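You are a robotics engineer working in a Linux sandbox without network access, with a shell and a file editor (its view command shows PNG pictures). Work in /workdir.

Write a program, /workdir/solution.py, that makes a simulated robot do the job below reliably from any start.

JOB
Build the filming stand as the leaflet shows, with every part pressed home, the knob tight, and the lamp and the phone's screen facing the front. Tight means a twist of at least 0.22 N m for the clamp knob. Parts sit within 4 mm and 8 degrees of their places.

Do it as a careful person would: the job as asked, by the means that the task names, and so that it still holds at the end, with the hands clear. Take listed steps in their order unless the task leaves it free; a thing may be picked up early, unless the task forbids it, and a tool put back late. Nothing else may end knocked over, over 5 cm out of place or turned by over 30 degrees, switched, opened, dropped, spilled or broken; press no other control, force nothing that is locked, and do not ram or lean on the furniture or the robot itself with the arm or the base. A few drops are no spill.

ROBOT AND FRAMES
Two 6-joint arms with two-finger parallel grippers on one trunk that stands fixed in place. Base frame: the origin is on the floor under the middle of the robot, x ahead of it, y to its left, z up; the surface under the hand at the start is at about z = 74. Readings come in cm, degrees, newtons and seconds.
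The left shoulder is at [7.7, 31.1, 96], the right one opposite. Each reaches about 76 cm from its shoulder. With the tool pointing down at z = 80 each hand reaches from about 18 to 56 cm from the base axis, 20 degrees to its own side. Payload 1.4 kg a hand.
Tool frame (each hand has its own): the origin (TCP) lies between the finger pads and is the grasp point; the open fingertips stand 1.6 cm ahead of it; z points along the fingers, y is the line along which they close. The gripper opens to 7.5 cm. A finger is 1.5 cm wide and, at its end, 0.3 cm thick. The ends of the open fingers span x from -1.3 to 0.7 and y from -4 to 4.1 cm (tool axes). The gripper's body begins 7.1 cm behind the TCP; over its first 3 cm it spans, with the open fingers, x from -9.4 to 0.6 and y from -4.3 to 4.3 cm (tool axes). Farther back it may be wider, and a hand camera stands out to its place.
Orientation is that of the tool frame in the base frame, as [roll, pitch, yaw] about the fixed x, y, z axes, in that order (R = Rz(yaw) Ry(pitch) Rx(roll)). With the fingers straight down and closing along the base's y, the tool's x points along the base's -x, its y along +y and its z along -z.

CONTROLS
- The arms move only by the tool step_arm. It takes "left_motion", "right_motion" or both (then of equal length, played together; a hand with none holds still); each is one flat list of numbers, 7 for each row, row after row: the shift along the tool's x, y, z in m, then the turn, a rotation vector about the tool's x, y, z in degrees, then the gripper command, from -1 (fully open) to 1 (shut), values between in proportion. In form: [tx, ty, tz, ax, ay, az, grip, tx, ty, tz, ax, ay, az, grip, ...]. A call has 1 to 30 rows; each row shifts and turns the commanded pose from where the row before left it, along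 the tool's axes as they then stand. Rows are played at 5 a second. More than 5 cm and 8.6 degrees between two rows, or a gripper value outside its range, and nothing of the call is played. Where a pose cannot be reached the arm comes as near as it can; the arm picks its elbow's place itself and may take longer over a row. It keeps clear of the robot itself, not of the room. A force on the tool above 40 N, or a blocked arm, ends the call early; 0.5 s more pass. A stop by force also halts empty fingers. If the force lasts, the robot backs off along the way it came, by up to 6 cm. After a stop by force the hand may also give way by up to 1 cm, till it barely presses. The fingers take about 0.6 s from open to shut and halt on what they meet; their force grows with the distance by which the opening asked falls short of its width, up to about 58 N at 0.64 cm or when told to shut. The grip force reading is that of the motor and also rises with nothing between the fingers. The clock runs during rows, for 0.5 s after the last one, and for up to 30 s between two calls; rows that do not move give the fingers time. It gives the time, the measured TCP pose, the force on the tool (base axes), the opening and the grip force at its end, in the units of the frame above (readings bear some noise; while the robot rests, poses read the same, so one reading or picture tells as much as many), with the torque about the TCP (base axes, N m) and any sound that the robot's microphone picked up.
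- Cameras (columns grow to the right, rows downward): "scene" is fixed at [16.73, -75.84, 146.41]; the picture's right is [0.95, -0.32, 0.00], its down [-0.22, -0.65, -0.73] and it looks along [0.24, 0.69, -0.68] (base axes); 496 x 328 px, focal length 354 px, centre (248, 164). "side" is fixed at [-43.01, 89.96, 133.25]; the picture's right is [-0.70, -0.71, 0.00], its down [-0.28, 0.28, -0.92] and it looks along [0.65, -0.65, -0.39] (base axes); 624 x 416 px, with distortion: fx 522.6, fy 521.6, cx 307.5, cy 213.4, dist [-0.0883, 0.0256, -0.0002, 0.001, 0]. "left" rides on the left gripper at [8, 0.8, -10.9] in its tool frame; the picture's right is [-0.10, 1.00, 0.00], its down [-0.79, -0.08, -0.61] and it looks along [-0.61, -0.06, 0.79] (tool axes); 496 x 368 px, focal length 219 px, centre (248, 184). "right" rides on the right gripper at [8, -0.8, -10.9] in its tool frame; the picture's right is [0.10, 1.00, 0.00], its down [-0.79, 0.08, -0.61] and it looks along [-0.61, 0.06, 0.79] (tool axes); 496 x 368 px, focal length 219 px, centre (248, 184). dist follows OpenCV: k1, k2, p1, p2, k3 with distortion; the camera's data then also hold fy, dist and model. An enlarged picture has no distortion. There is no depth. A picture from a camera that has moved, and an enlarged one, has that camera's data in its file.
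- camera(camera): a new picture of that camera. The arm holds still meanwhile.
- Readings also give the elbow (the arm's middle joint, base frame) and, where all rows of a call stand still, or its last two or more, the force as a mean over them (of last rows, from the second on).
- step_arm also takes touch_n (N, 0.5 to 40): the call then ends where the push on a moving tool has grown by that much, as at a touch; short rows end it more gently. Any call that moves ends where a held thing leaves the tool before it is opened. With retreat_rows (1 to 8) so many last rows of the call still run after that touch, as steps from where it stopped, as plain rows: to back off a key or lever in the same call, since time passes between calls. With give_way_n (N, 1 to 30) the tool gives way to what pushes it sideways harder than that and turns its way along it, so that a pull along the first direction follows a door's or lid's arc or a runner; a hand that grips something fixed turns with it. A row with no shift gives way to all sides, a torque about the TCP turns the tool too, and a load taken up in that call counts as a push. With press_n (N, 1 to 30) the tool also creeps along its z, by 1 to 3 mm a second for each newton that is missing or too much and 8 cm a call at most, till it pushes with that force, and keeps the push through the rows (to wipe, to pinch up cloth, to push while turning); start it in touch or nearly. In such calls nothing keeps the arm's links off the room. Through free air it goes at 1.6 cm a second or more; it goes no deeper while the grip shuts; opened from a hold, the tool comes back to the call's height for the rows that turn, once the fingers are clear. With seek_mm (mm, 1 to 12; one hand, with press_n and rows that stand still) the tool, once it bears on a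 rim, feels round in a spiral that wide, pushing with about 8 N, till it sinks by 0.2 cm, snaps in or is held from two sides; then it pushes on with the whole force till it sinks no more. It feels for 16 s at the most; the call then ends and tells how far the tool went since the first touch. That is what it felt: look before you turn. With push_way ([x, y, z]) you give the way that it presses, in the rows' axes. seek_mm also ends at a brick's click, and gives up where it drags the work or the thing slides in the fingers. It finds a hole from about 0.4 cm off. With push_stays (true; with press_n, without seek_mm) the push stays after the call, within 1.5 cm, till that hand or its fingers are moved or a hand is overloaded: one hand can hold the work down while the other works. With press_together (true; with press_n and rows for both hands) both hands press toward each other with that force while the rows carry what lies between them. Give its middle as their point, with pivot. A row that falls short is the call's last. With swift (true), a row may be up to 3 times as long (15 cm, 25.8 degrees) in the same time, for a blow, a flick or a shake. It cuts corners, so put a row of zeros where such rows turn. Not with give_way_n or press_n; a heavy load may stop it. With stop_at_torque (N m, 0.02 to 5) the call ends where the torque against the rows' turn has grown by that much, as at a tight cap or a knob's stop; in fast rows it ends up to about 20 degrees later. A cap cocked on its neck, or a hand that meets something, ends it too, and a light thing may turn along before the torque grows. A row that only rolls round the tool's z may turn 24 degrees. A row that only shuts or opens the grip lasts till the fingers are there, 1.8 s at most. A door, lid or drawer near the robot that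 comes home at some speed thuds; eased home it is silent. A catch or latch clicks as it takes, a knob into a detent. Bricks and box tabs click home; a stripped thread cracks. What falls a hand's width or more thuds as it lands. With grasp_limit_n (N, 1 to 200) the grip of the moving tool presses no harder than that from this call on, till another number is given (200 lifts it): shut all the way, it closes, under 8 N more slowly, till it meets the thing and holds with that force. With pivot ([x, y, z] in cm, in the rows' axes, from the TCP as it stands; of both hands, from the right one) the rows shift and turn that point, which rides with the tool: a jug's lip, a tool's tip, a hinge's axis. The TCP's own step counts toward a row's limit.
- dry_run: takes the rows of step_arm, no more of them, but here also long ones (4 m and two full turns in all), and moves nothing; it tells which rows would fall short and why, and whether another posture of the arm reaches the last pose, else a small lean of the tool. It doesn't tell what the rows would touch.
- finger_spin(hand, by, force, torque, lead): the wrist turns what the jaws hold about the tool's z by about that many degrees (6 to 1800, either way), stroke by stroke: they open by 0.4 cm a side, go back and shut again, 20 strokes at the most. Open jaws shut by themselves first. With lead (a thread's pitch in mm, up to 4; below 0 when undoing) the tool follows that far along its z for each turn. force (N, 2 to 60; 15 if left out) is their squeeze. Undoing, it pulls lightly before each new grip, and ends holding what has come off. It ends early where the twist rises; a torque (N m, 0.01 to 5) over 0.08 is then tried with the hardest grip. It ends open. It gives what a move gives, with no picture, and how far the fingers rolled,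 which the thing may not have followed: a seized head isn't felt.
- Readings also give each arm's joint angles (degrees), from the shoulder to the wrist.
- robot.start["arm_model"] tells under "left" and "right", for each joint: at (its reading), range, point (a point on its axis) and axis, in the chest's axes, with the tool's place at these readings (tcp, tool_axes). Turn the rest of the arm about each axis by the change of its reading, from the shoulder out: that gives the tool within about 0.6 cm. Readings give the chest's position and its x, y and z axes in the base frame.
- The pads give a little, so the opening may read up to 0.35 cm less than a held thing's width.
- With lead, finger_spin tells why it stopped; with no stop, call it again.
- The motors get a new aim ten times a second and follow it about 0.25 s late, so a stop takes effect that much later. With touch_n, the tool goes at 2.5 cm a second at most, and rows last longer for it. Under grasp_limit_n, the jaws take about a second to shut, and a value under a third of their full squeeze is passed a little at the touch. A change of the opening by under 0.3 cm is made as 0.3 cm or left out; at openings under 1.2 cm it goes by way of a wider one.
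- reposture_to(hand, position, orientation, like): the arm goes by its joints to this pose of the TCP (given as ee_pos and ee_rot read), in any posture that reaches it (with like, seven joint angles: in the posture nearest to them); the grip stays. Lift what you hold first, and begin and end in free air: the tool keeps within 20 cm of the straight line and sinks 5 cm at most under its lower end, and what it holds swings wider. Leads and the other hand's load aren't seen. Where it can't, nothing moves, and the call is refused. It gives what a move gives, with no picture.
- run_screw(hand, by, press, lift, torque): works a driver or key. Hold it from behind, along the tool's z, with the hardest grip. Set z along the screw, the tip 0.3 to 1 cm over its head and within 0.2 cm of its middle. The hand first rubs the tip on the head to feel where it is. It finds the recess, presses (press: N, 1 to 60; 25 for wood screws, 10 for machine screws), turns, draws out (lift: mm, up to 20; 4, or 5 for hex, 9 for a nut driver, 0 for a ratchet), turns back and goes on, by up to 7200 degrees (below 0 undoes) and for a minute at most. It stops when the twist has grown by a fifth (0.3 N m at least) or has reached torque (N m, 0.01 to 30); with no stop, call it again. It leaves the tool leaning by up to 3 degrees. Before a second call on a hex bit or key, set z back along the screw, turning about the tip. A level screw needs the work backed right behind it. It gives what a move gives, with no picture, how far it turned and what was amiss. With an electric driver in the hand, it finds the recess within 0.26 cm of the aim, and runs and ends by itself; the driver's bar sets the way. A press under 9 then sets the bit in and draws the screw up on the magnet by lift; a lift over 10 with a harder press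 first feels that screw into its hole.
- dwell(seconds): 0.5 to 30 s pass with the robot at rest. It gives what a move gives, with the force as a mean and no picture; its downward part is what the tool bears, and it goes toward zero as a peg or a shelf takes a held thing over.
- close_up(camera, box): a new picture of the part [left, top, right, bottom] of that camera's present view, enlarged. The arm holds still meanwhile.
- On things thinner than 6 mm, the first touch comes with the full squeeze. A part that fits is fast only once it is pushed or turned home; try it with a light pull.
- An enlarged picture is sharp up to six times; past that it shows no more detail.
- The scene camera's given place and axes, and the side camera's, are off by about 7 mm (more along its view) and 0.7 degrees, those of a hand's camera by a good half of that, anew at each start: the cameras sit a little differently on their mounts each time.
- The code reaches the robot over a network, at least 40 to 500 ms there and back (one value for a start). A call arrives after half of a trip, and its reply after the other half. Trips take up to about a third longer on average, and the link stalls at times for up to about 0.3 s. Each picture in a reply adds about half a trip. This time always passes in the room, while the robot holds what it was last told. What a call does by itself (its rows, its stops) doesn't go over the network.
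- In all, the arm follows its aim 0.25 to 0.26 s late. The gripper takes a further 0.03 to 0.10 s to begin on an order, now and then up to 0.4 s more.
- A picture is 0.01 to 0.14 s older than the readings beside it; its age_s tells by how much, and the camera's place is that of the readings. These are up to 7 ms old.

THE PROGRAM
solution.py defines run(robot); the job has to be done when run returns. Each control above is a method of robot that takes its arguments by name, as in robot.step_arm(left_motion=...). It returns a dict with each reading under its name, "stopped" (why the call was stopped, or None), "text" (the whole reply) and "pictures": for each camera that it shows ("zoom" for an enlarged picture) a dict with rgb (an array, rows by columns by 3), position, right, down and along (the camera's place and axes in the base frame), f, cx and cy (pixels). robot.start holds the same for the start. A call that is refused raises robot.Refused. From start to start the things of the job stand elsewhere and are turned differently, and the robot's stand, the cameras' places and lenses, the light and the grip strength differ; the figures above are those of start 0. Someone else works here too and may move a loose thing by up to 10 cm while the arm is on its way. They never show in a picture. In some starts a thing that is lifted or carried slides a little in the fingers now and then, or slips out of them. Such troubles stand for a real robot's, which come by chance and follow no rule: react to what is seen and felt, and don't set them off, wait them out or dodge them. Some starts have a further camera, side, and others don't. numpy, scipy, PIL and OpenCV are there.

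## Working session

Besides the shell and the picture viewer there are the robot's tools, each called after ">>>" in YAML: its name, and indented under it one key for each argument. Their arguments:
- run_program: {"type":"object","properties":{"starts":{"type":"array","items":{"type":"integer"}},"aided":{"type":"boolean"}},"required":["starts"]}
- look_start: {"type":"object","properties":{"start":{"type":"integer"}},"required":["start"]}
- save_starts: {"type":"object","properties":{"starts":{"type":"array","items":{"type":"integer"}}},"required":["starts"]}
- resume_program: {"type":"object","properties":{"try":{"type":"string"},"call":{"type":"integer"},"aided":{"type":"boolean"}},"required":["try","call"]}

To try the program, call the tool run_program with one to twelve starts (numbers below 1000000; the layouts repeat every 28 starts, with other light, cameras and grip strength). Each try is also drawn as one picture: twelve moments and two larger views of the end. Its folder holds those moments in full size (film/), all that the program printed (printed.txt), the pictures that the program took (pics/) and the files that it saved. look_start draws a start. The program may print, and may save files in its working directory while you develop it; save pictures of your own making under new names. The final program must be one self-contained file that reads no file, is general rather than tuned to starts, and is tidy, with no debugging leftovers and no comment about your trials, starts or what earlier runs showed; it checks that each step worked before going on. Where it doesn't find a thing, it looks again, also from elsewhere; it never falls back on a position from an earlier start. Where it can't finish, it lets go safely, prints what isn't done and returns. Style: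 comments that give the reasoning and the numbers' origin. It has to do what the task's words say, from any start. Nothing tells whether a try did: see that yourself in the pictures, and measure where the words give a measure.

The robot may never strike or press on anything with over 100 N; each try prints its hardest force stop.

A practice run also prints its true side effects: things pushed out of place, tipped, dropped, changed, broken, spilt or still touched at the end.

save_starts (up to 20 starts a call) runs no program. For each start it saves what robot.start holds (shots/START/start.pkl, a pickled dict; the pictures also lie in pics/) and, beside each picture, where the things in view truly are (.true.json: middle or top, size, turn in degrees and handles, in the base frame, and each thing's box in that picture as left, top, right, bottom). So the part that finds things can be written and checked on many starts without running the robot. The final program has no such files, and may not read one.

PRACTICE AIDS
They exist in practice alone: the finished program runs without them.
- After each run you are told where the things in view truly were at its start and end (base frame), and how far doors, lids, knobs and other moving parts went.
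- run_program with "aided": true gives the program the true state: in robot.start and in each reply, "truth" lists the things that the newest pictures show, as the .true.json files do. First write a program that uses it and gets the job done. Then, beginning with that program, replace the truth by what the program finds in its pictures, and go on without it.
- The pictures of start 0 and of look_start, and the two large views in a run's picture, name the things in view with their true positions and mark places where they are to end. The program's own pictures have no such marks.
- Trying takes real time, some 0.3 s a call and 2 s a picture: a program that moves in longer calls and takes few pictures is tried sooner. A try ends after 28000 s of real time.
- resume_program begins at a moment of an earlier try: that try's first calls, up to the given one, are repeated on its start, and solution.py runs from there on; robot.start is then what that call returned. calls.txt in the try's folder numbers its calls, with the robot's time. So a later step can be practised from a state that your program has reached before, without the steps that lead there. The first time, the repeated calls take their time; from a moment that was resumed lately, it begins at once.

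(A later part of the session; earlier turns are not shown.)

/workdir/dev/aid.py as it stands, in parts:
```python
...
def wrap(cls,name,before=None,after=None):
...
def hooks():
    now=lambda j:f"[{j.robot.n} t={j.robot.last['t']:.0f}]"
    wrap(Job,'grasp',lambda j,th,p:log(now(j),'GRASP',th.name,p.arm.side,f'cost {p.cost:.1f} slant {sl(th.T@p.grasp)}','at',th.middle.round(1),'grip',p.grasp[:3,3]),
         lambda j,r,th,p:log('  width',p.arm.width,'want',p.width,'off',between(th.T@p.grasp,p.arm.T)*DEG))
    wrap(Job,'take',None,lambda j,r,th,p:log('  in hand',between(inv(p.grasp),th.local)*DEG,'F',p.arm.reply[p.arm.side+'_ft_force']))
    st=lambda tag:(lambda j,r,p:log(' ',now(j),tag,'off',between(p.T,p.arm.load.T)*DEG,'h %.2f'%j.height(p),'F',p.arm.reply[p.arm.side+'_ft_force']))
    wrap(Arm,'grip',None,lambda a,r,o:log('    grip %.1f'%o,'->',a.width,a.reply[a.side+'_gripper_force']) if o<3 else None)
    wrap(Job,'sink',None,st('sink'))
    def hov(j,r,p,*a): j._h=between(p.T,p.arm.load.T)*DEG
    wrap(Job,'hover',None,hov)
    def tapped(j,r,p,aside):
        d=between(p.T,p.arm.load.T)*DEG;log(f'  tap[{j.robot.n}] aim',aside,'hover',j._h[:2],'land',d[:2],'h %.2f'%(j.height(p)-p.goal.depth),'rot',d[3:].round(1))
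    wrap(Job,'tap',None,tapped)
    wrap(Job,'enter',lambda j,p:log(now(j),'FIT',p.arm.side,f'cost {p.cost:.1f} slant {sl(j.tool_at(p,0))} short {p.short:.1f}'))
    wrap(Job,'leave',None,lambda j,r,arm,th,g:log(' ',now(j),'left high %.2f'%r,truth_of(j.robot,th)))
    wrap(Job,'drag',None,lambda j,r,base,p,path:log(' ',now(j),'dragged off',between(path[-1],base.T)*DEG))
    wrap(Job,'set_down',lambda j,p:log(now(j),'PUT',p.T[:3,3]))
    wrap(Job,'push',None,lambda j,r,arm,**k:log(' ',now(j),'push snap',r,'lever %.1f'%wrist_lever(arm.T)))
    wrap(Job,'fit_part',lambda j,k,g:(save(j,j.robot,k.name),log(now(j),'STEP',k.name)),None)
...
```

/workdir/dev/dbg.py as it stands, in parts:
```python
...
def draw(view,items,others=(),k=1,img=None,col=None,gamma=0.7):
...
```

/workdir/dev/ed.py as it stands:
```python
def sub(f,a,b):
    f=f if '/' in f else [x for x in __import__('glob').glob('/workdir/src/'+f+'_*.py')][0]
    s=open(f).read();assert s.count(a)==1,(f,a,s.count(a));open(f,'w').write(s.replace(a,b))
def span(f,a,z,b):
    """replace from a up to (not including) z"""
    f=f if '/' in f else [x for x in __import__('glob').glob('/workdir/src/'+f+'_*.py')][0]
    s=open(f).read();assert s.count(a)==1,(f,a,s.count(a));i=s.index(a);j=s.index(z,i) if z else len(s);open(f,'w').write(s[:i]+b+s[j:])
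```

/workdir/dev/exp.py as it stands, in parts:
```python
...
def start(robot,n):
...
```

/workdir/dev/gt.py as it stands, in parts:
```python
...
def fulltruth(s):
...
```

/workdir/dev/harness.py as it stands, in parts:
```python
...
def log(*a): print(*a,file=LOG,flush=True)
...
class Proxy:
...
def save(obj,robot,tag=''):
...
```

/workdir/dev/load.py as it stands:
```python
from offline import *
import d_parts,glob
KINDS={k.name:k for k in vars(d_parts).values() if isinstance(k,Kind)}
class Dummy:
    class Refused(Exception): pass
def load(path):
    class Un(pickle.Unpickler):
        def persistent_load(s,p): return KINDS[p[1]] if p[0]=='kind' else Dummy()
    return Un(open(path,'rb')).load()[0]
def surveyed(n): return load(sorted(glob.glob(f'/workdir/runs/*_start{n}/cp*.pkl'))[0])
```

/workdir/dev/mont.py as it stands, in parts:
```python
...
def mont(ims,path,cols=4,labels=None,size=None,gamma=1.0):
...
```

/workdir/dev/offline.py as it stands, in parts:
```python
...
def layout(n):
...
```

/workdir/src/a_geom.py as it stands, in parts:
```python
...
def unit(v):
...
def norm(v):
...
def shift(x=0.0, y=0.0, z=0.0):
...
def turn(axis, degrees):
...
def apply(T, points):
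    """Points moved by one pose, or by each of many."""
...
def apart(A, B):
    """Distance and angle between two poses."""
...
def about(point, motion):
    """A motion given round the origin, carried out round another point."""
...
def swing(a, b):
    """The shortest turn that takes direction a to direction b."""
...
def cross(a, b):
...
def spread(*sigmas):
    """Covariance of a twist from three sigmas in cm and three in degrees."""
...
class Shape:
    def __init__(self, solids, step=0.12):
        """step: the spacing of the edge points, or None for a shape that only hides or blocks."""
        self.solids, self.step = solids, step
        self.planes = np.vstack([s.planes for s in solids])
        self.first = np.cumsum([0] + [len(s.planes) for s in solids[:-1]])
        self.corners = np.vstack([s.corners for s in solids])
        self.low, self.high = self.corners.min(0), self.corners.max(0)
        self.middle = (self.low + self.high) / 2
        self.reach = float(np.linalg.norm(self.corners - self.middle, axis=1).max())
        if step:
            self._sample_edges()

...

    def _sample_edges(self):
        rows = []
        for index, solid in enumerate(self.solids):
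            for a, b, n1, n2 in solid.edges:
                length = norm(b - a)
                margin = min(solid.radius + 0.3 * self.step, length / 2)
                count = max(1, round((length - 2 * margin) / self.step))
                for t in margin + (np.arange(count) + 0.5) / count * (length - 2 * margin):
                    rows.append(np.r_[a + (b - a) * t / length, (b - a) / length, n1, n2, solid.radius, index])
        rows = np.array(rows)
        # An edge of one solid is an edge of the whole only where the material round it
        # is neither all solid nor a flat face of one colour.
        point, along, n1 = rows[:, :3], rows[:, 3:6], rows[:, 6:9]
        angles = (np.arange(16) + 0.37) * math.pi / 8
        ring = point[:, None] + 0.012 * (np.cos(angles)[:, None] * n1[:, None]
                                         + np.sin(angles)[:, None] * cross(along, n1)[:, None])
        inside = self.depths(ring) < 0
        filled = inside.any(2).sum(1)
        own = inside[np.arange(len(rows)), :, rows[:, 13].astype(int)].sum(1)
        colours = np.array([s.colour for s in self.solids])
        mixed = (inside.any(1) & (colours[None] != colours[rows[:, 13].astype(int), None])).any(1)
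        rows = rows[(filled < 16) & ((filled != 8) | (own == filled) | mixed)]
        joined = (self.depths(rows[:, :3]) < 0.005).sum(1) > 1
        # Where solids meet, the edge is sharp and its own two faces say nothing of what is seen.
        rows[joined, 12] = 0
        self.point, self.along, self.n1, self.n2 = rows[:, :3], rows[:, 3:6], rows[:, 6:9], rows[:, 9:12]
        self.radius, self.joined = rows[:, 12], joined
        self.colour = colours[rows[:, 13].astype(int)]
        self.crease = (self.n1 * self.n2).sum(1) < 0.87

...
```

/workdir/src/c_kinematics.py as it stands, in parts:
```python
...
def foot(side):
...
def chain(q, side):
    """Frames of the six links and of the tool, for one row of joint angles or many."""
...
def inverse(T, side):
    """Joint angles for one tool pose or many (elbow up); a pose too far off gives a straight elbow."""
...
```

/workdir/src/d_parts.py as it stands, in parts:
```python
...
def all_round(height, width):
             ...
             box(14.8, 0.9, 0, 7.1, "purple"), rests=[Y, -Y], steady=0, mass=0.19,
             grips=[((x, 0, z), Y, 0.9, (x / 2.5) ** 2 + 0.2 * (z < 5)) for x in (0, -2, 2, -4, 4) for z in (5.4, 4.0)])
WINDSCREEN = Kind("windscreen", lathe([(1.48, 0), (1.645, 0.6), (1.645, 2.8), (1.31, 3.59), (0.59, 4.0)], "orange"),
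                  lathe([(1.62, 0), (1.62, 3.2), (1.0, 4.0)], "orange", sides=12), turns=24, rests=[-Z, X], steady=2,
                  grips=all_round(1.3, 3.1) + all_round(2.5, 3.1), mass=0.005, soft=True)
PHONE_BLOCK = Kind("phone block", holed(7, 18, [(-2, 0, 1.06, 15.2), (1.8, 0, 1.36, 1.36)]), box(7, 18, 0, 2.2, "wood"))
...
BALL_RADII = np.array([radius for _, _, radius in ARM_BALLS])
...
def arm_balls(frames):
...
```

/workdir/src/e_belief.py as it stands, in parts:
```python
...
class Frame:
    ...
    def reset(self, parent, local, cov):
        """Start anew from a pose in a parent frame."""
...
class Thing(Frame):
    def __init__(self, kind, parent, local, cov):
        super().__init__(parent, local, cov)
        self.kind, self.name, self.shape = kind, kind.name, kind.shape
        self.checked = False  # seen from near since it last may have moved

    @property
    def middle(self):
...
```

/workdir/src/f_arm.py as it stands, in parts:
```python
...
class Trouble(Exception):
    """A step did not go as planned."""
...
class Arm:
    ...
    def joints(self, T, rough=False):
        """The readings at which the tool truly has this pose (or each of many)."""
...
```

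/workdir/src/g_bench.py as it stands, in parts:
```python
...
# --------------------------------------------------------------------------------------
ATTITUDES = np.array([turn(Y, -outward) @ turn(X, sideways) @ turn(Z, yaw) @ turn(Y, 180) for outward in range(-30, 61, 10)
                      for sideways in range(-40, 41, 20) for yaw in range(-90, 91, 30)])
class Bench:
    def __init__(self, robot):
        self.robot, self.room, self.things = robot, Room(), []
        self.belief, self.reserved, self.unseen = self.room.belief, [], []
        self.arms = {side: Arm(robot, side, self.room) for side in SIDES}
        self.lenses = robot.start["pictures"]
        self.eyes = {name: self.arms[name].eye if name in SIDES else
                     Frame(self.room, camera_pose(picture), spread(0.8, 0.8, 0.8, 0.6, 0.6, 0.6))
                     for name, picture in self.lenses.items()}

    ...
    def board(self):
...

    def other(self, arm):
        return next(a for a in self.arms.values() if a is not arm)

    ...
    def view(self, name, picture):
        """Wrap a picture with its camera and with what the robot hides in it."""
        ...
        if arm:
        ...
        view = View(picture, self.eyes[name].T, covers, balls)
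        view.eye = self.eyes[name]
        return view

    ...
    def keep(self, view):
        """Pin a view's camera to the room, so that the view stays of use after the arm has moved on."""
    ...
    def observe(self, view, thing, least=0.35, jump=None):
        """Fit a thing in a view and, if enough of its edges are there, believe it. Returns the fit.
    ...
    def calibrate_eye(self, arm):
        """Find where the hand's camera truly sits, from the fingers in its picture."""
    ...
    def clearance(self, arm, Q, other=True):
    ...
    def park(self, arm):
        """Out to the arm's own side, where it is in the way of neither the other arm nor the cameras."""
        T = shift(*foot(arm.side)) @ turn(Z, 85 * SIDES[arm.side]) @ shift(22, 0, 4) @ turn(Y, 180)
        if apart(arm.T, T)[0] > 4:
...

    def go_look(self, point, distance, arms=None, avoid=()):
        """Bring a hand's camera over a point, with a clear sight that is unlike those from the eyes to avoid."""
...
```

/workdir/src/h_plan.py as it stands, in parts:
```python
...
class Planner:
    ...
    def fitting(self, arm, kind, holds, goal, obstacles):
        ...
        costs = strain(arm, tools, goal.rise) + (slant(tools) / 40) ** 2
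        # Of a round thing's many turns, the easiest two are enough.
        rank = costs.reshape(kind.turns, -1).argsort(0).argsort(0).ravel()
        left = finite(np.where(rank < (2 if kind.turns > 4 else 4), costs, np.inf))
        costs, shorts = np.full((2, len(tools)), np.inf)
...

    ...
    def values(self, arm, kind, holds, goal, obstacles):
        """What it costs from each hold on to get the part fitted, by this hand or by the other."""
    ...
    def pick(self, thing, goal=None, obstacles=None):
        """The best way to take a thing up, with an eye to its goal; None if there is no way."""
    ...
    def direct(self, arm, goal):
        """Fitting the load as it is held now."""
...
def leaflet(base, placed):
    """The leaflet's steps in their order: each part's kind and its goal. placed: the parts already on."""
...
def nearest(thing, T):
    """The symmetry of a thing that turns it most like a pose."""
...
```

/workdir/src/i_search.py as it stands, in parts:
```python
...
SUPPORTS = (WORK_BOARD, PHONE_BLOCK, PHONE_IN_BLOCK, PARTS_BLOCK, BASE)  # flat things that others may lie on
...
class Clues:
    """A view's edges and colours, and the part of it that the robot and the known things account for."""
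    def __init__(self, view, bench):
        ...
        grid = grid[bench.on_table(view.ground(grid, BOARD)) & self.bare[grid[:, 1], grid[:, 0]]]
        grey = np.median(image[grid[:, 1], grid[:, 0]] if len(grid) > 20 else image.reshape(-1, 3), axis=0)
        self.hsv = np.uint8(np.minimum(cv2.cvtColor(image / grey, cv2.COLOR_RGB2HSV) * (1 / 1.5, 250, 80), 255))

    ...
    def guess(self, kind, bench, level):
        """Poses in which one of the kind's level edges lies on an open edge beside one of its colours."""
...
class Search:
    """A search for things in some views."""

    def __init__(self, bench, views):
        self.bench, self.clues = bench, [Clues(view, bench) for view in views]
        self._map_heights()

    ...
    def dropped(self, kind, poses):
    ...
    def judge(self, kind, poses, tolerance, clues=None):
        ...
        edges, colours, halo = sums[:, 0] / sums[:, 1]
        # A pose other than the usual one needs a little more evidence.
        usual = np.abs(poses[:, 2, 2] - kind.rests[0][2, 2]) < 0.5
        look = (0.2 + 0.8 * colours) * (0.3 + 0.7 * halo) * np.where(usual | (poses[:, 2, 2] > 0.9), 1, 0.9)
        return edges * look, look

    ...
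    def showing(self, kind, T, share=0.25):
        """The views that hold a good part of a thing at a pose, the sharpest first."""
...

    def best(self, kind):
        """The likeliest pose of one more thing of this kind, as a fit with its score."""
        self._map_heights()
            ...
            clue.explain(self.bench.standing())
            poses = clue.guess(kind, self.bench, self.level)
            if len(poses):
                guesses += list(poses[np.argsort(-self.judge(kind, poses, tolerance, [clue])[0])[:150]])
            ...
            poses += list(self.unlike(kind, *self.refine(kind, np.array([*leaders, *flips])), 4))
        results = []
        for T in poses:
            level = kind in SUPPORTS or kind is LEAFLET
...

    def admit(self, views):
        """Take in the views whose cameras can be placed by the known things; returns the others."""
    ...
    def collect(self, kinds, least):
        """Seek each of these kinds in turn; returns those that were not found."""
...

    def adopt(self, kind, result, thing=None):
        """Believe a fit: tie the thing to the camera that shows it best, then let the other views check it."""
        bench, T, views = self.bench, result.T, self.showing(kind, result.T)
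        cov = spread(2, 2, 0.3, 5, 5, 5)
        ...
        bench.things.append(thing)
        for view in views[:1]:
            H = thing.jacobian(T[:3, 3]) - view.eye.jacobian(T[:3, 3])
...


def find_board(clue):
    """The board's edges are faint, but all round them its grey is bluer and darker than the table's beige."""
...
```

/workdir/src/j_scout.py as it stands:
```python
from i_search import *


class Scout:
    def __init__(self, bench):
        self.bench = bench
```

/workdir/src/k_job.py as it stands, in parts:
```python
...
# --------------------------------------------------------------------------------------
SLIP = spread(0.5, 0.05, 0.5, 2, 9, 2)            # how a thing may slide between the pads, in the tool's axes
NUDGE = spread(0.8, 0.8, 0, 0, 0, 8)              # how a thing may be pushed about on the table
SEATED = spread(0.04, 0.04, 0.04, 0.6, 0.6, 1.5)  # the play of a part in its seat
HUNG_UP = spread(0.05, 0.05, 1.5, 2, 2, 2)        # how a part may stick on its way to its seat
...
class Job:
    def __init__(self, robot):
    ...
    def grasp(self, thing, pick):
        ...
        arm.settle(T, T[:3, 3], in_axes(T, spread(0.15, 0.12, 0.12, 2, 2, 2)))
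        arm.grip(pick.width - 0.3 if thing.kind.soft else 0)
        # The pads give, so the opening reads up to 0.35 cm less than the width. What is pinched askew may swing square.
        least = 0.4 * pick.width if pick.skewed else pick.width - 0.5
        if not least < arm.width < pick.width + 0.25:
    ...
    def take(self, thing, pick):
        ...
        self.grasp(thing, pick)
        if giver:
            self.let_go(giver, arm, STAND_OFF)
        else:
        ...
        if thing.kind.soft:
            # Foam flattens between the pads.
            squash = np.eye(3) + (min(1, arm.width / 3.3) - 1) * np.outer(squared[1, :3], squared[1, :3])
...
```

```bash
cd /workdir; ./py - <<'E'
from ed import *
sub('a','''    def __init__(self, solids, step=0.12):
        """step: the spacing of the edge points, or None for a shape that only hides or blocks."""
''','''    def __init__(self, solids, step=0.12, trusted=lambda points: True):
        """step: the spacing of the edge points, or None for a shape that only hides or blocks. trusted: which of them to keep."""
''')
sub('a','            self._sample_edges()','            self._sample_edges(trusted)')
sub('a','def _sample_edges(self):','def _sample_edges(self, trusted):')
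sub('a','rows = rows[(filled < 16) & ((filled != 8) | (own == filled) | mixed)]','rows = rows[(filled < 16) & ((filled != 8) | (own == filled) | mixed) & trusted(point)]')
span('k','            # Foam flattens','        if giver:\n            self.bench.park','''            # Foam flattens between the pads; only the strip midway between them keeps its shape.
            thing.shape = Shape(thing.kind.shape.solids, 0.06, lambda points: np.abs(apply(squared, points)[:, 1]) < 0.6)
''')
sub('k','pick.width - 0.3 if thing.kind.soft else 0','pick.width - 0.6 if thing.kind.soft else 0')
sub('k','0.4 * pick.width if pick.skewed else','0.4 * pick.width if pick.skewed or thing.kind.soft else')
sub('/workdir/dev/aid.py',"    wrap(Job,'sink'","    wrap(k_job.Planner,'direct',None,lambda p,r,arm,g:log('  direct %.1f'%r.cost))\n    wrap(Job,'sink'")
E
cat > /tmp/t.py <<'E'
from load import *
import k_job
j=load('runs/030_start18/cp817.pkl');b=j.bench;pl=j.planner
for t in b.things: t.shape=t.kind.shape
g=list(itertools.islice(leaflet(j.built[0],j.placed),20))[-1][1]
th=b.all(WINDSCREEN)[0];arm=b.arms['left'];arm.load=th;arm.width=2.7
for a in (0,5,10):
  for p in (0,2,-2):
    G=turn(Z,a)@shift(z=3.2)@turn(Y,180+p);th.reset(arm,inv(G),np.eye(6)*.01);d=pl.direct(arm,g);print(a,p,d.cost,d.short,arm.joints(d.T@G).round())
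E
./py /tmp/t.py
```

```text
0 0 0.5364039763058601 0.0 [ -8.  17. 111.  49.   1. -84.]
0 2 inf inf [ -7.  15. 115.  47.   3. -99.]
0 -2 0.5449261831778555 0.0 [ -9.  17. 111.  49.  -1. -85.]
5 0 0.5345466934846127 0.0 [ -9.  19. 109.  49.   1. -75.]
5 2 inf inf [  -8.   14.  116.   47.    3. -104.]
5 -2 0.5305484986596951 0.0 [ -9.  18. 110.  49.  -1. -76.]
10 0 0.5331870143620526 0.0 [ -8.  18. 110.  49.   1. -80.]
10 2 inf inf [  -8.   13.  117.   46.    3. -109.]
10 -2 0.529984361577818 0.0 [ -9.  17. 110.  49.  -1. -81.]
```

```bash
cd /workdir; ./py - <<'E'
from ed import *
sub('h','''        # Of a round thing's many turns, the easiest two are enough.
''','''        # When there are many holds to judge, every fifth of a round thing's turns is enough.
''')
sub('h','rank < (2 if kind.turns > 4 else 4)','rank % (5 if kind.turns > 4 and len(holds) > 30 else 1) == 0')
E
```

```text
(no output)
```

>>> resume_program:
  try: "030_start18"
  call: 817
  aided: true

```text
start 18: the program ran to its end; ended at 1411 s after 87 calls; force stops 0; side effects: none; picture: runs/040_start18/film.png
truly, at the start (base frame, cm): stand base middle [46.1, 2.2, 76.3], turned -92.0 degrees; spacer sleeve middle [39.0, 38.0, 75.5], turned 158.0 degrees; short stand arm middle [52.4, 41.0, 75.6], turned 170.0 degrees; spacer sleeve middle [41.9, 29.1, 75.5], turned 50.0 degrees; long stand arm middle [58.8, 24.6, 75.6], turned 103.0 degrees; spacer sleeve middle [32.4, 44.0, 75.5], turned 42.0 degrees; medium stand arm middle [60.5, 7.4, 75.6], turned -58.0 degrees; phone middle [51.5, -14.0, 78.6], turned 178.0 degrees; shutter remote middle [29.9, 1.4, 75.4], turned -103.0 degrees; square column middle [55.5, -38.2, 82.4], turned 153.0 degrees; clamp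 knob middle [38.6, -14.4, 75.6], turned -30.0 degrees; microphone middle [63.9, -32.5, 75.4], turned -2.0 degrees; foam windscreen middle [33.1, -36.0, 76.1], turned -175.0 degrees; video lamp middle [47.6, -40.1, 75.6], turned 57.0 degrees; phone cradle middle [52.1, -21.4, 75.5], turned -6.0 degrees; phone block middle [51.5, -16.0, 75.7], turned -92.0 degrees
truly, at the end (base frame, cm): stand base middle [36.3, 12.9, 76.3], turned -88.0 degrees; spacer sleeve middle [38.8, 13.1, 83.2], turned 92.0 degrees; short stand arm middle [38.6, 16.5, 81.2], turned -88.0 degrees; spacer sleeve middle [38.7, 13.0, 79.4], turned 92.0 degrees; long stand arm middle [38.9, 7.5, 84.9], turned -88.0 degrees; spacer sleeve middle [38.8, 13.0, 87.1], turned 2.0 degrees; medium stand arm middle [35.0, 12.9, 88.9], turned -88.0 degrees; phone middle [30.4, 12.5, 93.5], turned -88.0 degrees; shutter remote middle [33.1, 6.1, 76.7], turned -88.0 degrees; square column middle [38.7, 13.0, 83.6], turned -88.0 degrees; clamp knob middle [38.7, 13.0, 91.5], turned 9.0 degrees; microphone middle [38.4, 20.6, 83.7], turned -88.0 degrees; foam windscreen middle [38.4, 20.7, 85.9], turned -29.0 degrees; video lamp middle [39.2, 1.4, 87.6], turned -87.0 degrees; phone cradle middle [30.7, 12.6, 89.9], turned 92.0 degrees; work board middle [46.1, 2.3, 74.3], turned -92.0 degrees
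```

```bash
cd /workdir; ./l2 18 . 'settle\|cands\|CHECK\|aid.py\|^left\|^right\|  o[0-9]* [^ ]* [^w]\|sup 0.00' 200 | head -70
```

```text
runs/040_start18
[817 t=1277] STEP windscreen
 o181 [821] windscreen sup .77 n 129 d [-.54 .02 .25 -.15 .56 -8.89] true [33.1, -36.0, 76.1] yaw -175.0 tilt 89 est-true [-.13 .02 .09]
[821 t=1291] GRASP windscreen right cost 4.7 slant 1 at [33. -36. 76.2] grip [-.7 -. 1.3]
 o182 [823] windscreen sup .64 n 166 d [.09 -.08 .04 -.12 -.09 -.2] true [33.1, -36.0, 76.1] yaw -175.0 tilt 89 est-true [-.08 -.02 .1]
 [830 t=1305.1] step_arm {} stopped: stopped in row 1 (right hand): the held thing left the tool; the commanded pose is now the measured one {'stopped in row 1 (right hand)': 'the held thing left the 
 grip 2.5 -> 2.42 4.1
 width 2.42 want 3.1 off [-.06 .01 .07 -.53 -.38 -.67]
 o183 [832] windscreen sup .50 n 49 d [.01 -.16 -.11 -.07 -.09 .64] true [32.7, -35.9, 78.9] yaw -176.0 tilt 88 est-true [-.1 -.07 .14]
 in hand [-.07 .01 .05 -.08 .44 -.61] F [-.6, .5, -4.1]
 direct inf
 o184 [834] windscreen sup .55 n 49 d [.06 .07 -.15 -.02 .06 -.07] true [39.6, -.4, 98.8] yaw -108.0 tilt 46 est-true [-.17 -.05 .15]
[834 t=1312] GRASP windscreen left cost 5.5 slant 47 at [39.4 -.4 99.] grip [-. . 3.2]
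 o185 [836] windscreen sup .62 n 52 d [.07 .07 .02 .84 .33 .08] true [39.6, -.3, 98.9] yaw -108.0 tilt 46 est-true [-.17 -.14 .17]
 o186 [838] windscreen sup .61 n 100 d [.1 .03 -.11 .38 .03 .47] true [39.6, -.3, 98.9] yaw -108.0 tilt 46 est-true [-.19 -.12 .2]
 grip 2.5 -> 2.54 5.4
 width 2.54 want 3.1 off [-.14 -.11 .02 .52 -.28 .63]
 [854 t=1341.6] step_arm {} stopped: stopped in row 1 (left hand): the held thing left the tool; the commanded pose is now the measured one {'stopped in row 1 (left hand)': 'the held thing left the to
 o187 [857] windscreen sup .42 n 52 d [.13 .12 .06 1.85 .74 .43] true [39.6, -.2, 99.1] yaw -107.0 tilt 45 est-true [-.06 -.22 .15]
 in hand [-.26 .06 -.05 -1.94 .98 .13] F [2.5, .5, -.3]
 direct .6
[857 t=1350] FIT left cost .6 slant 3 short .0
 o188 [859] windscreen sup .44 n 52 d [-.02 .02 -.02 -.06 -.05 .18] true [38.2, 20.3, 90.9] yaw -29.0 tilt 1 est-true [.05 -. -.]
 o189 [860] windscreen sup .41 n 21 d [.05 .12 -.18 .07 -.04 .02] true [38.2, 20.3, 90.9] yaw -29.0 tilt 1 est-true [. -.07 -.03]
 o190 [863] windscreen sup .47 n 52 d [-.03 -.03 .07 .23 .19 .1] true [38.4, 20.6, 89.6] yaw -29.0 tilt 1 est-true [-.01 -.09 -.07]
 o192 [868] windscreen sup .02 n 19 d [.16 -.27 .19 -.01 . .] true [38.4, 20.6, 89.2] yaw -28.0 tilt 1 est-true [.01 -.01 .05]
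 o193 [869] windscreen sup .48 n 52 d [-.03 -.05 .1 .19 -.04 -.01] true [38.4, 20.6, 89.2] yaw -28.0 tilt 1 est-true [-.01 -.02 .03]
 tap[871] aim [-. -.] hover [-.01 -.04] land [-.05 -.07] h -.89 rot [.2 .3 -.2]
 [873 t=1371.5] step_arm {} stopped: None {'heard': 'snap'}
 [876 t=1375] sink off [-.11 -.08 .26 -.09 .09 -.19] h .26 F [1.9, 2.0, 11.6]
 [883 t=1384] push snap False lever 4.7
 o195 [887] windscreen sup .69 n 180 d [-.02 -.07 .53 -.45 .59 -.24] true [38.4, 20.7, 85.9] yaw -29.0 tilt 2 est-true [.04 -.11 .04]
 [887 t=1386] left high .49 true [38.4, 20.7, 85.9] yaw -29.0 tilt 2 est-true [.04 -.11 .04]
[887 t=1386] GRASP windscreen left cost 1.2 slant 13 at [38.4 20.6 85.9] grip [-. .18 3.18]
 o196 [889] windscreen sup .73 n 174 d [-.01 .08 -.02 .05 -.12 -.02] true [38.4, 20.7, 85.9] yaw -29.0 tilt 2 est-true [.03 -.1 .04]
 grip 2.5 -> 2.98 30.2
 width 2.98 want 3.1 off [-.08 -.07 -.02 .19 .14 -.15]
 [900 t=1406] push snap False lever .4
 o198 [904] windscreen sup .73 n 174 d [-.03 -.07 .53 -.66 .41 -.5] true [38.4, 20.7, 85.9] yaw -29.0 tilt 2 est-true [.02 -.09 .03]
 [904 t=1410] left high .49 true [38.4, 20.7, 85.9] yaw -29.0 tilt 2 est-true [.02 -.09 .03]
```

```bash
cd /workdir
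grep -n "unseen" -B12 -A16 dev/exp.py | head -60; ./s2 | cut -c1-330; ./py - <<'E'
from offline import *
from collections import Counter,defaultdict
D=defaultdict(Counter)
for n in range(28):
    for t in fulltruth(n): D[t['name']][int(t['tilt'])]+=1
for k,v in D.items(): print(k,dict(v))
E
```

```text
28 15s parts b 51/47 8.1cm tilt 1/0 BAD; phone i 38/16 16.9cm tilt 1/0 BAD; base 42/34 34.9cm tilt 0/0 BAD; long ar 56/36 5.7cm tilt 2/0 BAD; medium  ; short a 61/51 6.1cm tilt 2/0 BAD; 
   missing ['phone block', 'base', 'medium arm'] left 2 phone i 30/30 5.8cm tilt 4/0 BAD; base 27/20 5.3cm tilt 0/0 BAD; medium  36/30 5.8cm tilt 169/0 BAD; left 2 phone i 30/30 5.8cm tilt 4/0 BAD; base 34/21 35.1cm tilt 1/0 BAD; medium  32/30 6.0cm tilt 9/0 BAD; leaflet 22/15 [-13.55  24.25  -0.19]; phone 39/39 37.4cm tilt 67/0
29 14s parts b 56/41; phone i 65/20; base 63/29; long ar 56/41; medium  68/52; short a 59/49; 
   missing [] left 0 left 0 leaflet 52/17 [ 3.04 27.81  31]; phone 36/31 51.4cm tilt 56/0 BAD; shutter 42/29; windscr 29/28; lamp 62/47; clamp k 68/56; sleeve 60/58; sleeve 58/56; sleeve 57/40; cradle 62/56; column 62/38; microph 43/18; MISSING ['windscreen']
30 16s parts b 37/31; phone i 54/34; base 57/28; long ar 68/49; medium  55/40 1.0cm tilt 7/0 BAD; short a 43/36; 
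   missing ['parts block', 'short arm'] left 1 parts b 32/27; short a 47/43; left 0 parts b 33/27; leaflet 47/32 [ 5.91 24.48  58]; phone 47/30; shutter 28/22 0.2cm tilt 10/0 BAD; windscr 26/20; lamp 29/27 60.0cm tilt 90/99 BAD; clamp k 54/43; sleeve 64/58; sleeve 54/54; sleeve 54/36; cradle 48/43; column 40/24; microph 46/19; M
31 13s parts b 53/34; phone i 19/18 4.7cm tilt 1/0 BAD; base 47/42 17.2cm tilt 1/0 BAD; long ar 64/46; medium  08/06 52.2cm tilt 14/0 BAD; short a 10/08 57.3cm tilt 14/0 BAD; 
   missing ['phone block', 'medium arm', 'short arm'] left 4 phone i 51/24; medium  07/07 45.9cm tilt 46/0 BAD; short a 08/08 40.3cm tilt 7/0 BAD; left 4 medium  06/06 45.8cm tilt 94/0 BAD; short a 08/08 40.2cm tilt 7/0 BAD; leaflet 30/23 [-5.89 25.32  1.19]; phone 38/37 45.0cm tilt 85/0 BAD; shutter 37/32 13.8cm tilt 108/0 BAD;
32 16s parts b 67/48; phone i 39/33; base 62/30; long ar 61/42; medium  58/46; short a 56/46; 
   missing ['phone block'] left 0 phone i 34/31; left 0 phone i 36/29; leaflet 46/33 [13.8  22.03  42]; phone 40/36 1.9cm tilt 99/0 BAD; shutter 44/24; windscr 40/32; lamp 66/41; clamp k 68/56; sleeve 65/64; sleeve 65/62; sleeve 61/23; cradle 44/39; column 36/22; microph 54/20; 
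33 16s parts b 35/23; phone i 61/40; base 56/25; long ar 67/47; medium  57/35; short a 62/44; 
   missing ['parts block'] left 0 parts b 38/28; left 0 parts b 38/28; leaflet 52/46 [-2.75 26.47  53]; phone 36/35 2.2cm tilt 81/0 BAD; shutter 35/25; windscr 31/22; lamp 51/38; clamp k 56/52; sleeve 65/60; sleeve 60/60; sleeve 60/33; cradle 42/37; column 44/32; microph 44/16; 
34 18s parts b 45/37; phone i 46/39 5.7cm tilt 1/0 BAD; base 46/24 6.9cm tilt 2/0 BAD; long ar 58/47 5.2cm tilt 4/0 BAD; medium  21/08 18.1cm tilt 41/0 BAD; short a 63/49 5.4cm tilt 4/0 BAD; 
   missing ['parts block', 'medium arm'] left 4 parts b 15/14 6.8cm tilt 1/0 BAD; medium  13/12 18.8cm tilt 19/0 BAD; left 0 parts b 23/14 5.9cm tilt 4/0 BAD; medium  47/33; leaflet 29/25 [-2.91 27.61  04]; phone 37/28 4.3cm tilt 84/0 BAD; shutter 33/31 30.0cm tilt 171/0 BAD; windscr 21/17; lamp 32/32 46.5cm tilt 84/97 BAD; clam
35 14s parts b 76/53; phone i 53/44; base 65/28; long ar 48/36 1.7cm tilt 2/0 BAD; medium  49/40; short a 31/29 0.9cm tilt 21/4 BAD; 
   missing ['short arm'] left 0 short a 47/39; left 0 leaflet 33/15 [12.08 22.51  08]; phone 43/33 45.2cm tilt 8/0 BAD; shutter 49/42 17.2cm tilt 99/0 BAD; windscr 36/25; lamp 73/43; clamp k 72/58; sleeve 61/41; sleeve 47/41; sleeve 42/32 0.9cm tilt 24/0 BAD; cradle 58/49 30.4cm tilt 94/90 BAD; column 35/27 28.6cm tilt 93/93 BAD
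36 16s parts b 53/43; phone i 40/20; base 50/26; long ar 54/50; medium  47/40; short a 51/47; 
   missing ['phone block'] left 0 phone i 39/20; left 0 phone i 39/19; leaflet 45/33 [-2.62 28.1   68]; phone 40/35; shutter 41/34; windscr 31/30; lamp 53/34; clamp k 66/56; sleeve 57/53; sleeve 57/54; sleeve 53/17; cradle 62/35; column 52/35; microph 45/17; 
37 15s parts b 51/39; phone i 69/29; base 58/28; long ar 68/49; medium  62/48; short a 59/45; 
   missing [] left 0 left 0 leaflet 48/36 [-9.5  25.8   54]; phone 47/36; shutter 48/30; windscr 38/29; lamp 53/33; clamp k 74/56; sleeve 69/54; sleeve 57/56; sleeve 58/24; cradle 69/41; column 58/40; microph 59/35; 
38 14s parts b 54/45; phone i 62/33; base 60/26; long ar 60/40; medium  68/55; short a 54/44; 
   missing [] left 0 left 0 leaflet 51/39 [-6.62 26.22  61]; phone 43/25; shutter 43/25; windscr 35/32; lamp 42/30; clamp k 64/55; sleeve 57/56; sleeve 58/43; sleeve 45/26; cradle 66/53 0.2cm tilt 104/97 BAD; column 57/42; microph 56/18; 
39 15s parts b 55/42; phone i 67/32; base 60/30 1.2cm tilt 0/0 BAD; long ar 58/39; medium  56/45; short a 59/43; 
   missing [] left 0 left 0 leaflet 53/43 [-1.23 25.47  51]; phone 35/34 2.1cm tilt 94/0 BAD; shutter 34/28; windscr 40/32; lamp 59/53; clamp k 62/55; sleeve 67/63; sleeve 64/61; sleeve 62/31; cradle 58/55; column 47/35; microph 58/31; 
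stand base {0: 28}
spacer sleeve {0: 81, 13: 2, 10: 1}
short stand arm {0: 27, 4: 1}
long stand arm {0: 28}
medium stand arm {0: 27, 13: 1}
phone {0: 28}
shutter remote {0: 27, 18: 1}
square column {93: 13, 0: 2, 90: 4, 96: 2, 91: 2, 94: 3, 97: 1, 86: 1}
clamp knob {0: 28}
microphone {95: 22, 85: 1, 90: 1, 91: 1, 102: 1, 97: 1, 96: 1}
foam windscreen {89: 20, 74: 1, 91: 1, 90: 2, 104: 1, 88: 2, 87: 1}
video lamp {91: 6, 98: 2, 99: 2, 0: 9, 97: 1, 82: 1, 92: 1, 88: 3, 85: 1, 95: 1, 64: 1}
phone cradle {0: 13, 90: 11, 73: 1, 103: 1, 97: 1, 72: 1}
phone block {0: 28}
parts block {0: 28}
work board {0: 28}
```

```bash
cd /workdir; cat > /tmp/t.py <<'E'
from load import *
ims=[]
for n in (28,31,34,30,35,29):
    b,V=surveyed(n);v=V[0];v.camera=v.eye.T;print(n,v.camera[:3,3].round(),v.camera[:3,2].round(2),round(v.f),list(b.eyes))
    L=layout(n%28);ims.append(draw(v,[(t.kind.shape,t.T) for t in L.things]))
mont(ims,'v/a.png',3,size=(496,328))
E
./py /tmp/t.py
```

```text
28 [  7. -78. 138.] [ 0.37  0.71 -0.59] 404 ['scene', 'right', 'left', 'side']
31 [ 12.  72. 143.] [ 0.4  -0.63 -0.66] 449 ['scene', 'right', 'left', 'side']
34 [  9. 104. 169.] [ 0.29 -0.7  -0.66] 451 ['scene', 'right', 'left', 'side']
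30 [ 24.  85. 143.] [ 0.24 -0.73 -0.64] 360 ['scene', 'right', 'left', 'side']
35 [ 34.  79. 193.] [-0.05 -0.54 -0.84] 451 ['scene', 'right', 'left', 'side']
29 [ 38. -57. 171.] [ 0.1   0.52 -0.85] 303 ['scene', 'right', 'left', 'side']
```

View /workdir/v/a.png

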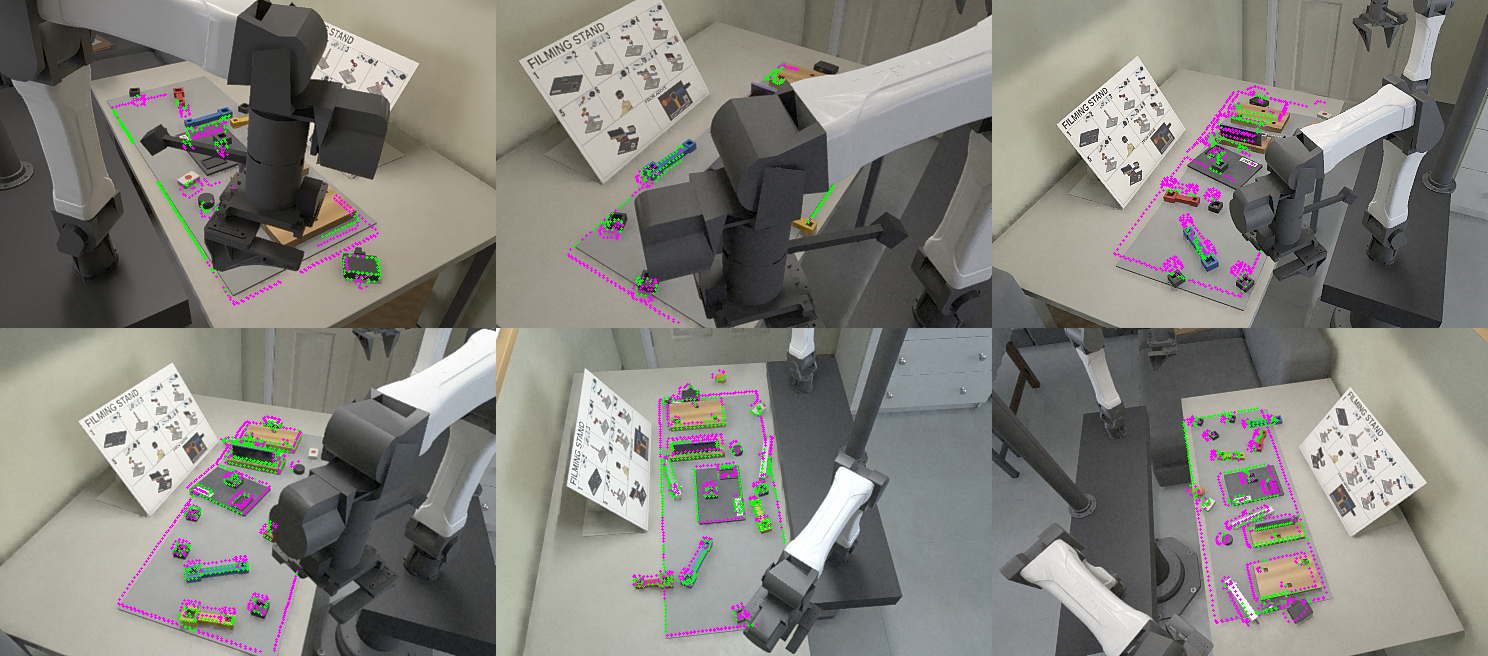

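```bash
cd /workdir; cat > /tmp/t.py <<'E'
from load import *
B=[layout(n) for n in range(28)]
print([ (j['range']) for j in B[0].robot.start['arm_model']['left']['joints']] if 'joints' in B[0].robot.start['arm_model']['left'] else B[0].robot.start['arm_model']['left'].keys())
cams=[(b.eyes['scene'].T[:3,3],b.board.T) for b in B]+[(surveyed(n)[0].eyes['scene'].T[:3,3],B[n%28].board.T) for n in range(28,40)]
print(np.array([c for c,_ in cams]).round().min(0),np.array([c for c,_ in cams]).round().max(0))
g=np.array([(x,y,1) for x in np.linspace(-48,52,21) for y in np.linspace(-18,18,8)])
for name,ang,r,z,pitch in (('now',85,22,4,180),('a',108,22,4,180),('b',108,16,4,180),('c',108,30,-10,180),('d',108,12,8,180),('e',60,12,8,180),('f',20,12,8,180),('g',20,8,10,180),('h',20,16,10,180)):
    out=[]
    Q={s:inverse(shift(*foot(s))@turn(Z,ang*SIDES[s])@shift(r,0,z)@turn(Y,pitch),s) for s in SIDES}
    balls=np.vstack([arm_balls(chain(Q[s],s)) for s in SIDES]);R=np.r_[BALL_RADII,BALL_RADII]
    for c,T in cams:
        P=apply(T,g);d=np.linalg.norm(cross(unit(P-c)[:,None],(balls-c)[None]),axis=-1);out.append((d<R).any(1).mean())
    b=B[0];print(name,Q['left'].round(),'clear %.1f'%b.clearance(b.arms['left'],Q['left'][None],False)[0],'hidden mean %.2f'%np.mean(out),np.sort(out)[-5:].round(2))
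E
./py /tmp/t.py
```

```text
dict_keys(['at', 'range', 'point', 'axis', 'slides', 'tcp', 'tool_axes'])
[ -12. -109.  138.] [ 87. 134. 197.]
now [ 85.  -2. 102.  80.  -0.   0.] clear 4.0 hidden mean 0.01 [0.   0.02 0.05 0.18 0.26]
a [108.  -2. 102.  80.  -0.  -0.] clear 4.0 hidden mean 0.00 [0. 0. 0. 0. 0.]
b [108. -15. 113.  82.  -0.  -0.] clear 4.0 hidden mean 0.00 [0. 0. 0. 0. 0.]
c [108.  21. 108.  51.  -0.  -0.] clear 4.0 hidden mean 0.00 [0. 0. 0. 0. 0.]
d [108. -22. 108.  93.  -0.  -0.] clear 4.0 hidden mean 0.00 [0. 0. 0. 0. 0.]
e [ 60. -22. 108.  93.  -0.   0.] clear 4.0 hidden mean 0.06 [0.23 0.3  0.31 0.47 0.47]
f [ 20. -22. 108.  93.  -0.   0.] clear 4.0 hidden mean 0.12 [0.39 0.4  0.41 0.47 0.54]
g [ 20. -28. 107. 101.  -0.  -0.] clear 4.0 hidden mean 0.07 [0.24 0.26 0.35 0.35 0.4 ]
h [ 20. -12.  97.  95.   0.   0.] clear 4.0 hidden mean 0.14 [0.42 0.47 0.48 0.5  0.54]
```

```bash
cd /workdir; cat > src/j_scout.py <<'E'
from i_search import *

# --------------------------------------------------------------------------------------
# Where to look: over the whole table at first, then closely at each thing before it is taken.
# --------------------------------------------------------------------------------------
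LANDMARKS = [PARTS_BLOCK, PHONE_BLOCK, BASE, LONG_ARM, MEDIUM_ARM, SHORT_ARM]
# The surest come first, so that what they cover is not taken for something else.
SMALL_PARTS = [LEAFLET, PHONE, KNOB, SLEEVE, SLEEVE, SLEEVE, WINDSCREEN, REMOTE, LAMP, CRADLE, COLUMN, MICROPHONE]
# Points in the board's frame at which the hands' cameras are aimed; each sees some 15 cm round its point.
STATIONS = [(-35, 11), (-33, -11), (-11, -11), (-11, 11), (11, 11), (11, -11), (33, -11), (35, 11)]


def patch_of_table(T, wide, deep):
    return apply(T, [(x * wide / 2, y * deep / 2, z) for x in (-1, 1) for y in (-1, 1) for z in (0, 3)])


class Scout:
    def __init__(self, bench):
        self.bench = bench

    def scene_tiles(self):
        """Enlarged pictures of the board and the table round it, from the fixed camera."""
        return [self.bench.picture("scene", patch_of_table(self.bench.board.T @ shift(x, y), 36, 25))
                for x in (-36, 0, 36) for y in (-11, 14)]

    def hand_views(self, points, avoid=()):
        bench, views = self.bench, []
        for point in points:
            try:
                arm = bench.go_look(point, 35, avoid=avoid)
                views.append(bench.keep(bench.picture(arm.side, point[None], 15)))
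            except Trouble as trouble:
                print(f"Leaving out a view: {trouble}.")
        return views

    def locate_board(self):
        bench = self.bench
        for name in sorted(bench.eyes.keys() - SIDES):
            search = Search(bench, [bench.picture(name)])
            share, T = find_board(search.clues[0])
            if share > 0.3:
                result = fit([search.clues[0].view], [(WORK_BOARD.shape, np.eye(4))], T, spread(0.8, 0.8, 0.2, 0.3, 0.3, 1))
                return search.adopt(WORK_BOARD, result)
        raise Trouble("the work board is not to be seen")

    def survey(self):
        bench = self.bench
        bench.things = []
        # Until the things are known, the arms keep above the tallest, a column standing in its block.
        tallest = BOARD - TABLE + 16.1
        bench.unseen = [(Shape(box(70, 160, 0, tallest, "black"), None), shift(52, 0, TABLE))]
        for arm in bench.arms.values():
            bench.calibrate_eye(arm)
            bench.park(arm)
        board = self.locate_board()
        leaflet_zone = Shape(box(120, 20, 0, 27, "black", (0, 38)), None), board.T
        bench.unseen = [(Shape(box(120, 44, 0, tallest, "black", (0, 8)), None), board.T), leaflet_zone]
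        search = Search(bench, self.scene_tiles())
        missing = search.collect(LANDMARKS, 0.45)
        views = self.hand_views(apply(board.T, [(x, y, 0) for x, y in STATIONS]))
        # The large things place the hands' cameras, whose views then show more large things.
        for least in (0.38, 0.28):
            views = search.admit(views)
            missing = search.collect(missing, least)
        search.admit(views)
        search.collect(SMALL_PARTS, 0.2)
        bench.unseen = [] if bench.all(LEAFLET) else [leaflet_zone]
        for thing in bench.things:
            if thing is not board:
                bench.lay(thing)

    def look_for(self, thing, views, doubted=()):
        """Fits for a thing in some views, the best first; the doubted things are not taken as known."""
        bench, known = self.bench, self.bench.things
        bench.things = [t for t in known if t is not thing and t not in doubted and not bench.rides_on(t, thing)]
        search = Search(bench, views, thing.tumbled)
        results = search.best(thing.kind, thing.T)
        if results and results[0].score > 0.25:
            search.adopt(thing.kind, results[0], thing)
            bench.lay(thing)
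        bench.things = known
        return [result for result in results if results[0].score > 0.25]

    def confirm(self, thing):
        """Look at a thing from near, and from further sides while another way of lying fits nearly as well."""
        bench, kind, views = self.bench, thing.kind, []
        while len(views) < 3:
            arm = bench.go_look(thing.middle, 21 + kind.shape.reach / 2, avoid=[view.camera[:3, 3] for view in views])
            views.append(bench.keep(bench.picture(arm.side, thing.corners, 4)))
            bench.observe(views[-1], thing, jump=NUDGE if len(views) == 1 else None)
            results = self.look_for(thing, views)
            if not results and len(views) > 1:
                return False
            rivals = [r.score for r in results if apart(r.T, thing.T @ nearest(thing, r.T))[1] > 25]
            if results and results[0].score > max(0.35, 1.15 * max(rivals, default=0)):
                break
        return True

    def seek(self, thing):
        """Find a thing that is not where it was thought to be: nearby at first, then anywhere, then from other sides."""
        bench, here, eyes = self.bench, np.r_[thing.middle[:2], BOARD], []
        stations = apply(bench.board.T, [(x, y, 0) for x, y in STATIONS])
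        for points in ([here], stations, stations * (1, 1.25, 1)):
            views = self.hand_views(points, eyes)
            eyes += [view.camera[:3, 3] for view in views]
            for arm in bench.arms.values():
                bench.park(arm)
            views += self.scene_tiles() if len(points) > 1 else [bench.picture("scene", patch_of_table(shift(*here), 28, 28))]
            # What has only been seen from afar may be this very thing, taken for another.
            doubted = [t for t in bench.things if not t.checked and t.kind in SMALL_PARTS and t.kind is not thing.kind]
            for others in ([], doubted):
                if self.look_for(thing, views, others) and self.confirm(thing):
                    return True
        return False

    def inspect(self, thing):
        """Make sure of where and how a loose thing lies."""
        if not (thing.checked or self.confirm(thing) or self.seek(thing)):
            raise Trouble(f"the {thing.name} is nowhere to be seen")
        thing.checked, thing.tumbled = True, False

    def missing(self, kind):
        """Seek a thing that has not been seen at all."""
        thing = Thing(kind, self.bench.room, self.bench.board.T @ kind.rests[0], spread(2, 2, 2, 5, 5, 5))
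        self.bench.things.append(thing)
        if not self.seek(thing):
            self.bench.things.remove(thing)
            raise Trouble(f"no {kind.name} is to be seen")
        thing.checked = True
        return thing
E
./py - <<'E'
from ed import *
sub('d','turns=24, rests=[-Z, X], steady=2,\n                  grips=all_round(1.3','turns=24, rests=[X, -Z], steady=2,\n                  grips=all_round(1.3')
sub('d','for x in (0, -2, 2, -4, 4) for z in (5.4, 4.0)])','for x in (0, -2, 2, -4, 4) for z in (5.4, 4.0)]\n             + [((x, y, 3.55), Z, 7.1, 8) for x in (-2.5, 2.5) for y in (-0.5, 0.5)])')
sub('e','''        self.checked = False  # seen from near since it last may have moved
''','''        self.checked = False  # seen from near since it last may have moved
        self.tumbled = False  # it has fallen, and may lie any way up
''')
sub('g','''ATTITUDES =''','''SLIP = spread(0.5, 0.05, 0.5, 2, 9, 2)  # how a thing may slide between the pads, in the tool's axes
NUDGE = spread(0.8, 0.8, 0, 0, 0, 8)    # how a thing may be pushed about on the table
ATTITUDES =''')
span('k','SLIP = spread','SEATED =','')
sub('g','spread(0.8, 0.8, 0.8, 0.6, 0.6, 0.6)','spread(0.9, 0.9, 0.9, 0.9, 0.9, 0.9)')
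sub('g','self.belief, self.reserved, self.unseen = self.room.belief, [], []','self.belief, self.reserved, self.unseen, self.greys = self.room.belief, [], [], {}')
sub('g','        view.eye = self.eyes[name]\n','        view.eye, view.name = self.eyes[name], name\n')
sub('g','''    def other(self, arm):''','''    def rides_on(self, thing, other):
        return isinstance(thing, Thing) and (thing.parent is other or self.rides_on(thing.parent, other))

    def other(self, arm):''')
sub('g','turn(Z, 85 * SIDES[arm.side]) @ shift(22, 0, 4)','turn(Z, 105 * SIDES[arm.side]) @ shift(19, 0, 4)')
sub('g',"Out to the arm's own side, where","Out to the arm's own side and a little back, where")
sub('i','''        grey = np.median(image[grid[:, 1], grid[:, 0]] if len(grid) > 20 else image.reshape(-1, 3), axis=0)
        self.hsv = np.uint8(np.minimum(cv2.cvtColor(image / grey, cv2.COLOR_RGB2HSV)''','''        # Colours are taken against the bench top's grey; a view that shows little of it goes by the camera's last one.
        if len(grid) > 1000 or view.name not in bench.greys:
            bench.greys[view.name] = np.median(image[grid[:, 1], grid[:, 0]] if len(grid) > 20 else image.reshape(-1, 3), axis=0)
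        self.hsv = np.uint8(np.minimum(cv2.cvtColor(image / bench.greys[view.name], cv2.COLOR_RGB2HSV)''')
sub('i','''    def __init__(self, bench, views):
        self.bench, self.clues = bench, [Clues(view, bench) for view in views]
''','''    def __init__(self, bench, views, tumbled=False):
        self.bench, self.tumbled, self.clues = bench, tumbled, [Clues(view, bench) for view in views]
''')
span('i','        # A pose other than the usual one','        return edges * look, look','''        # Unless it has fallen, a thing needs more evidence for lying otherwise than steadily or standing in a hole.
        usual = (np.abs(poses[:, 2, 2] - kind.rests[0][2, 2]) < 0.5) | (poses[:, 2, 2] > 0.9)
        look = (0.2 + 0.8 * colours) * (0.3 + 0.7 * halo) * np.where(usual | self.tumbled, 1, 0.75)
''')
sub('i','''    def best(self, kind):
        """The likeliest pose of one more thing of this kind, as a fit with its score."""''','''    def best(self, kind, *hints):
        """The likeliest poses of one more thing of this kind, as fits with their scores; hints are tried as well."""''')
sub('i','''            poses = clue.guess(kind, self.bench, self.level)
            if len(poses):''','''            # The phone can only stand in its slot, unless it has fallen.
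            poses = clue.guess(kind, self.bench, self.level) if kind is not PHONE or self.tumbled else ()
            if len(poses):''')
sub('i','''        results = []
        for T in poses:''','''        results = []
        for T in poses + list(hints):''')
span('i','        bench, T, views = self.bench, result.T','        for view in views[:1]:','''        bench, views = self.bench, self.showing(kind, result.T)
        T, cov = self.settled(kind, result.T)
        if thing is None:
            thing = Thing(kind, bench.room, T, cov)
            bench.things.append(thing)
        thing.reset(bench.room, T, cov)
''')
sub('i','''    def adopt(self''','''    def settled(self, kind, T):
        """A fitted pose laid on what is under it, flat if it nearly is, and how far that may be out."""
        ups = (np.array(kind.rests)[:, None] @ kind.symmetries)[..., 2, :3].reshape(-1, 3) @ T[:3, :3].T
        up = ups[ups[:, 2].argmax()]
        flat = kind in SUPPORTS or up[2] > math.cos(math.radians(3.5))
        if flat:
            T = about(apply(T, kind.shape.middle), swing(up, Z)) @ T
        laid = self.dropped(kind, T[None])[0]
        if kind in SUPPORTS:
            return laid, spread(2, 2, 0.03, 0.1, 0.1, 3)
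        # What would have to be lifted far for that stands in a hole.
        if laid[2, 3] > T[2, 3] + 0.9:
            return T, spread(2, 2, 0.3, 5, 5, 5)
        return laid, spread(2, 2, 0.1, 2, 2, 5) if flat else spread(2, 2, 0.1 + 0.03 * kind.shape.reach, 5, 5, 5)

    def adopt(self''')
E
cat > dev/e1.py <<'E'
"""survey only; saves all views"""
from aid import *
def main(robot):
    try:
        j=Job(Proxy(robot));V=[];b=j.bench;pic=Bench.picture;n=int(os.getcwd().split('start')[-1])
        real=Search.collect,Search.admit;Search.collect=lambda s,k,l:k;Search.admit=lambda s,v:v
        def picture(s,*a,**k): V.append(pic(s,*a,**k));return V[-1]
        Bench.picture=picture;j.scout.survey();save((b,V[2:]),j.robot)
    except Exception: log(traceback.format_exc())
E
cat > solution.py <<'E'
import sys; sys.path[:0]=['/workdir/dev','/workdir/src']
import e1
def run(robot): e1.main(robot)
E
./py -c "import k_job"
```

```text
(no output)
```

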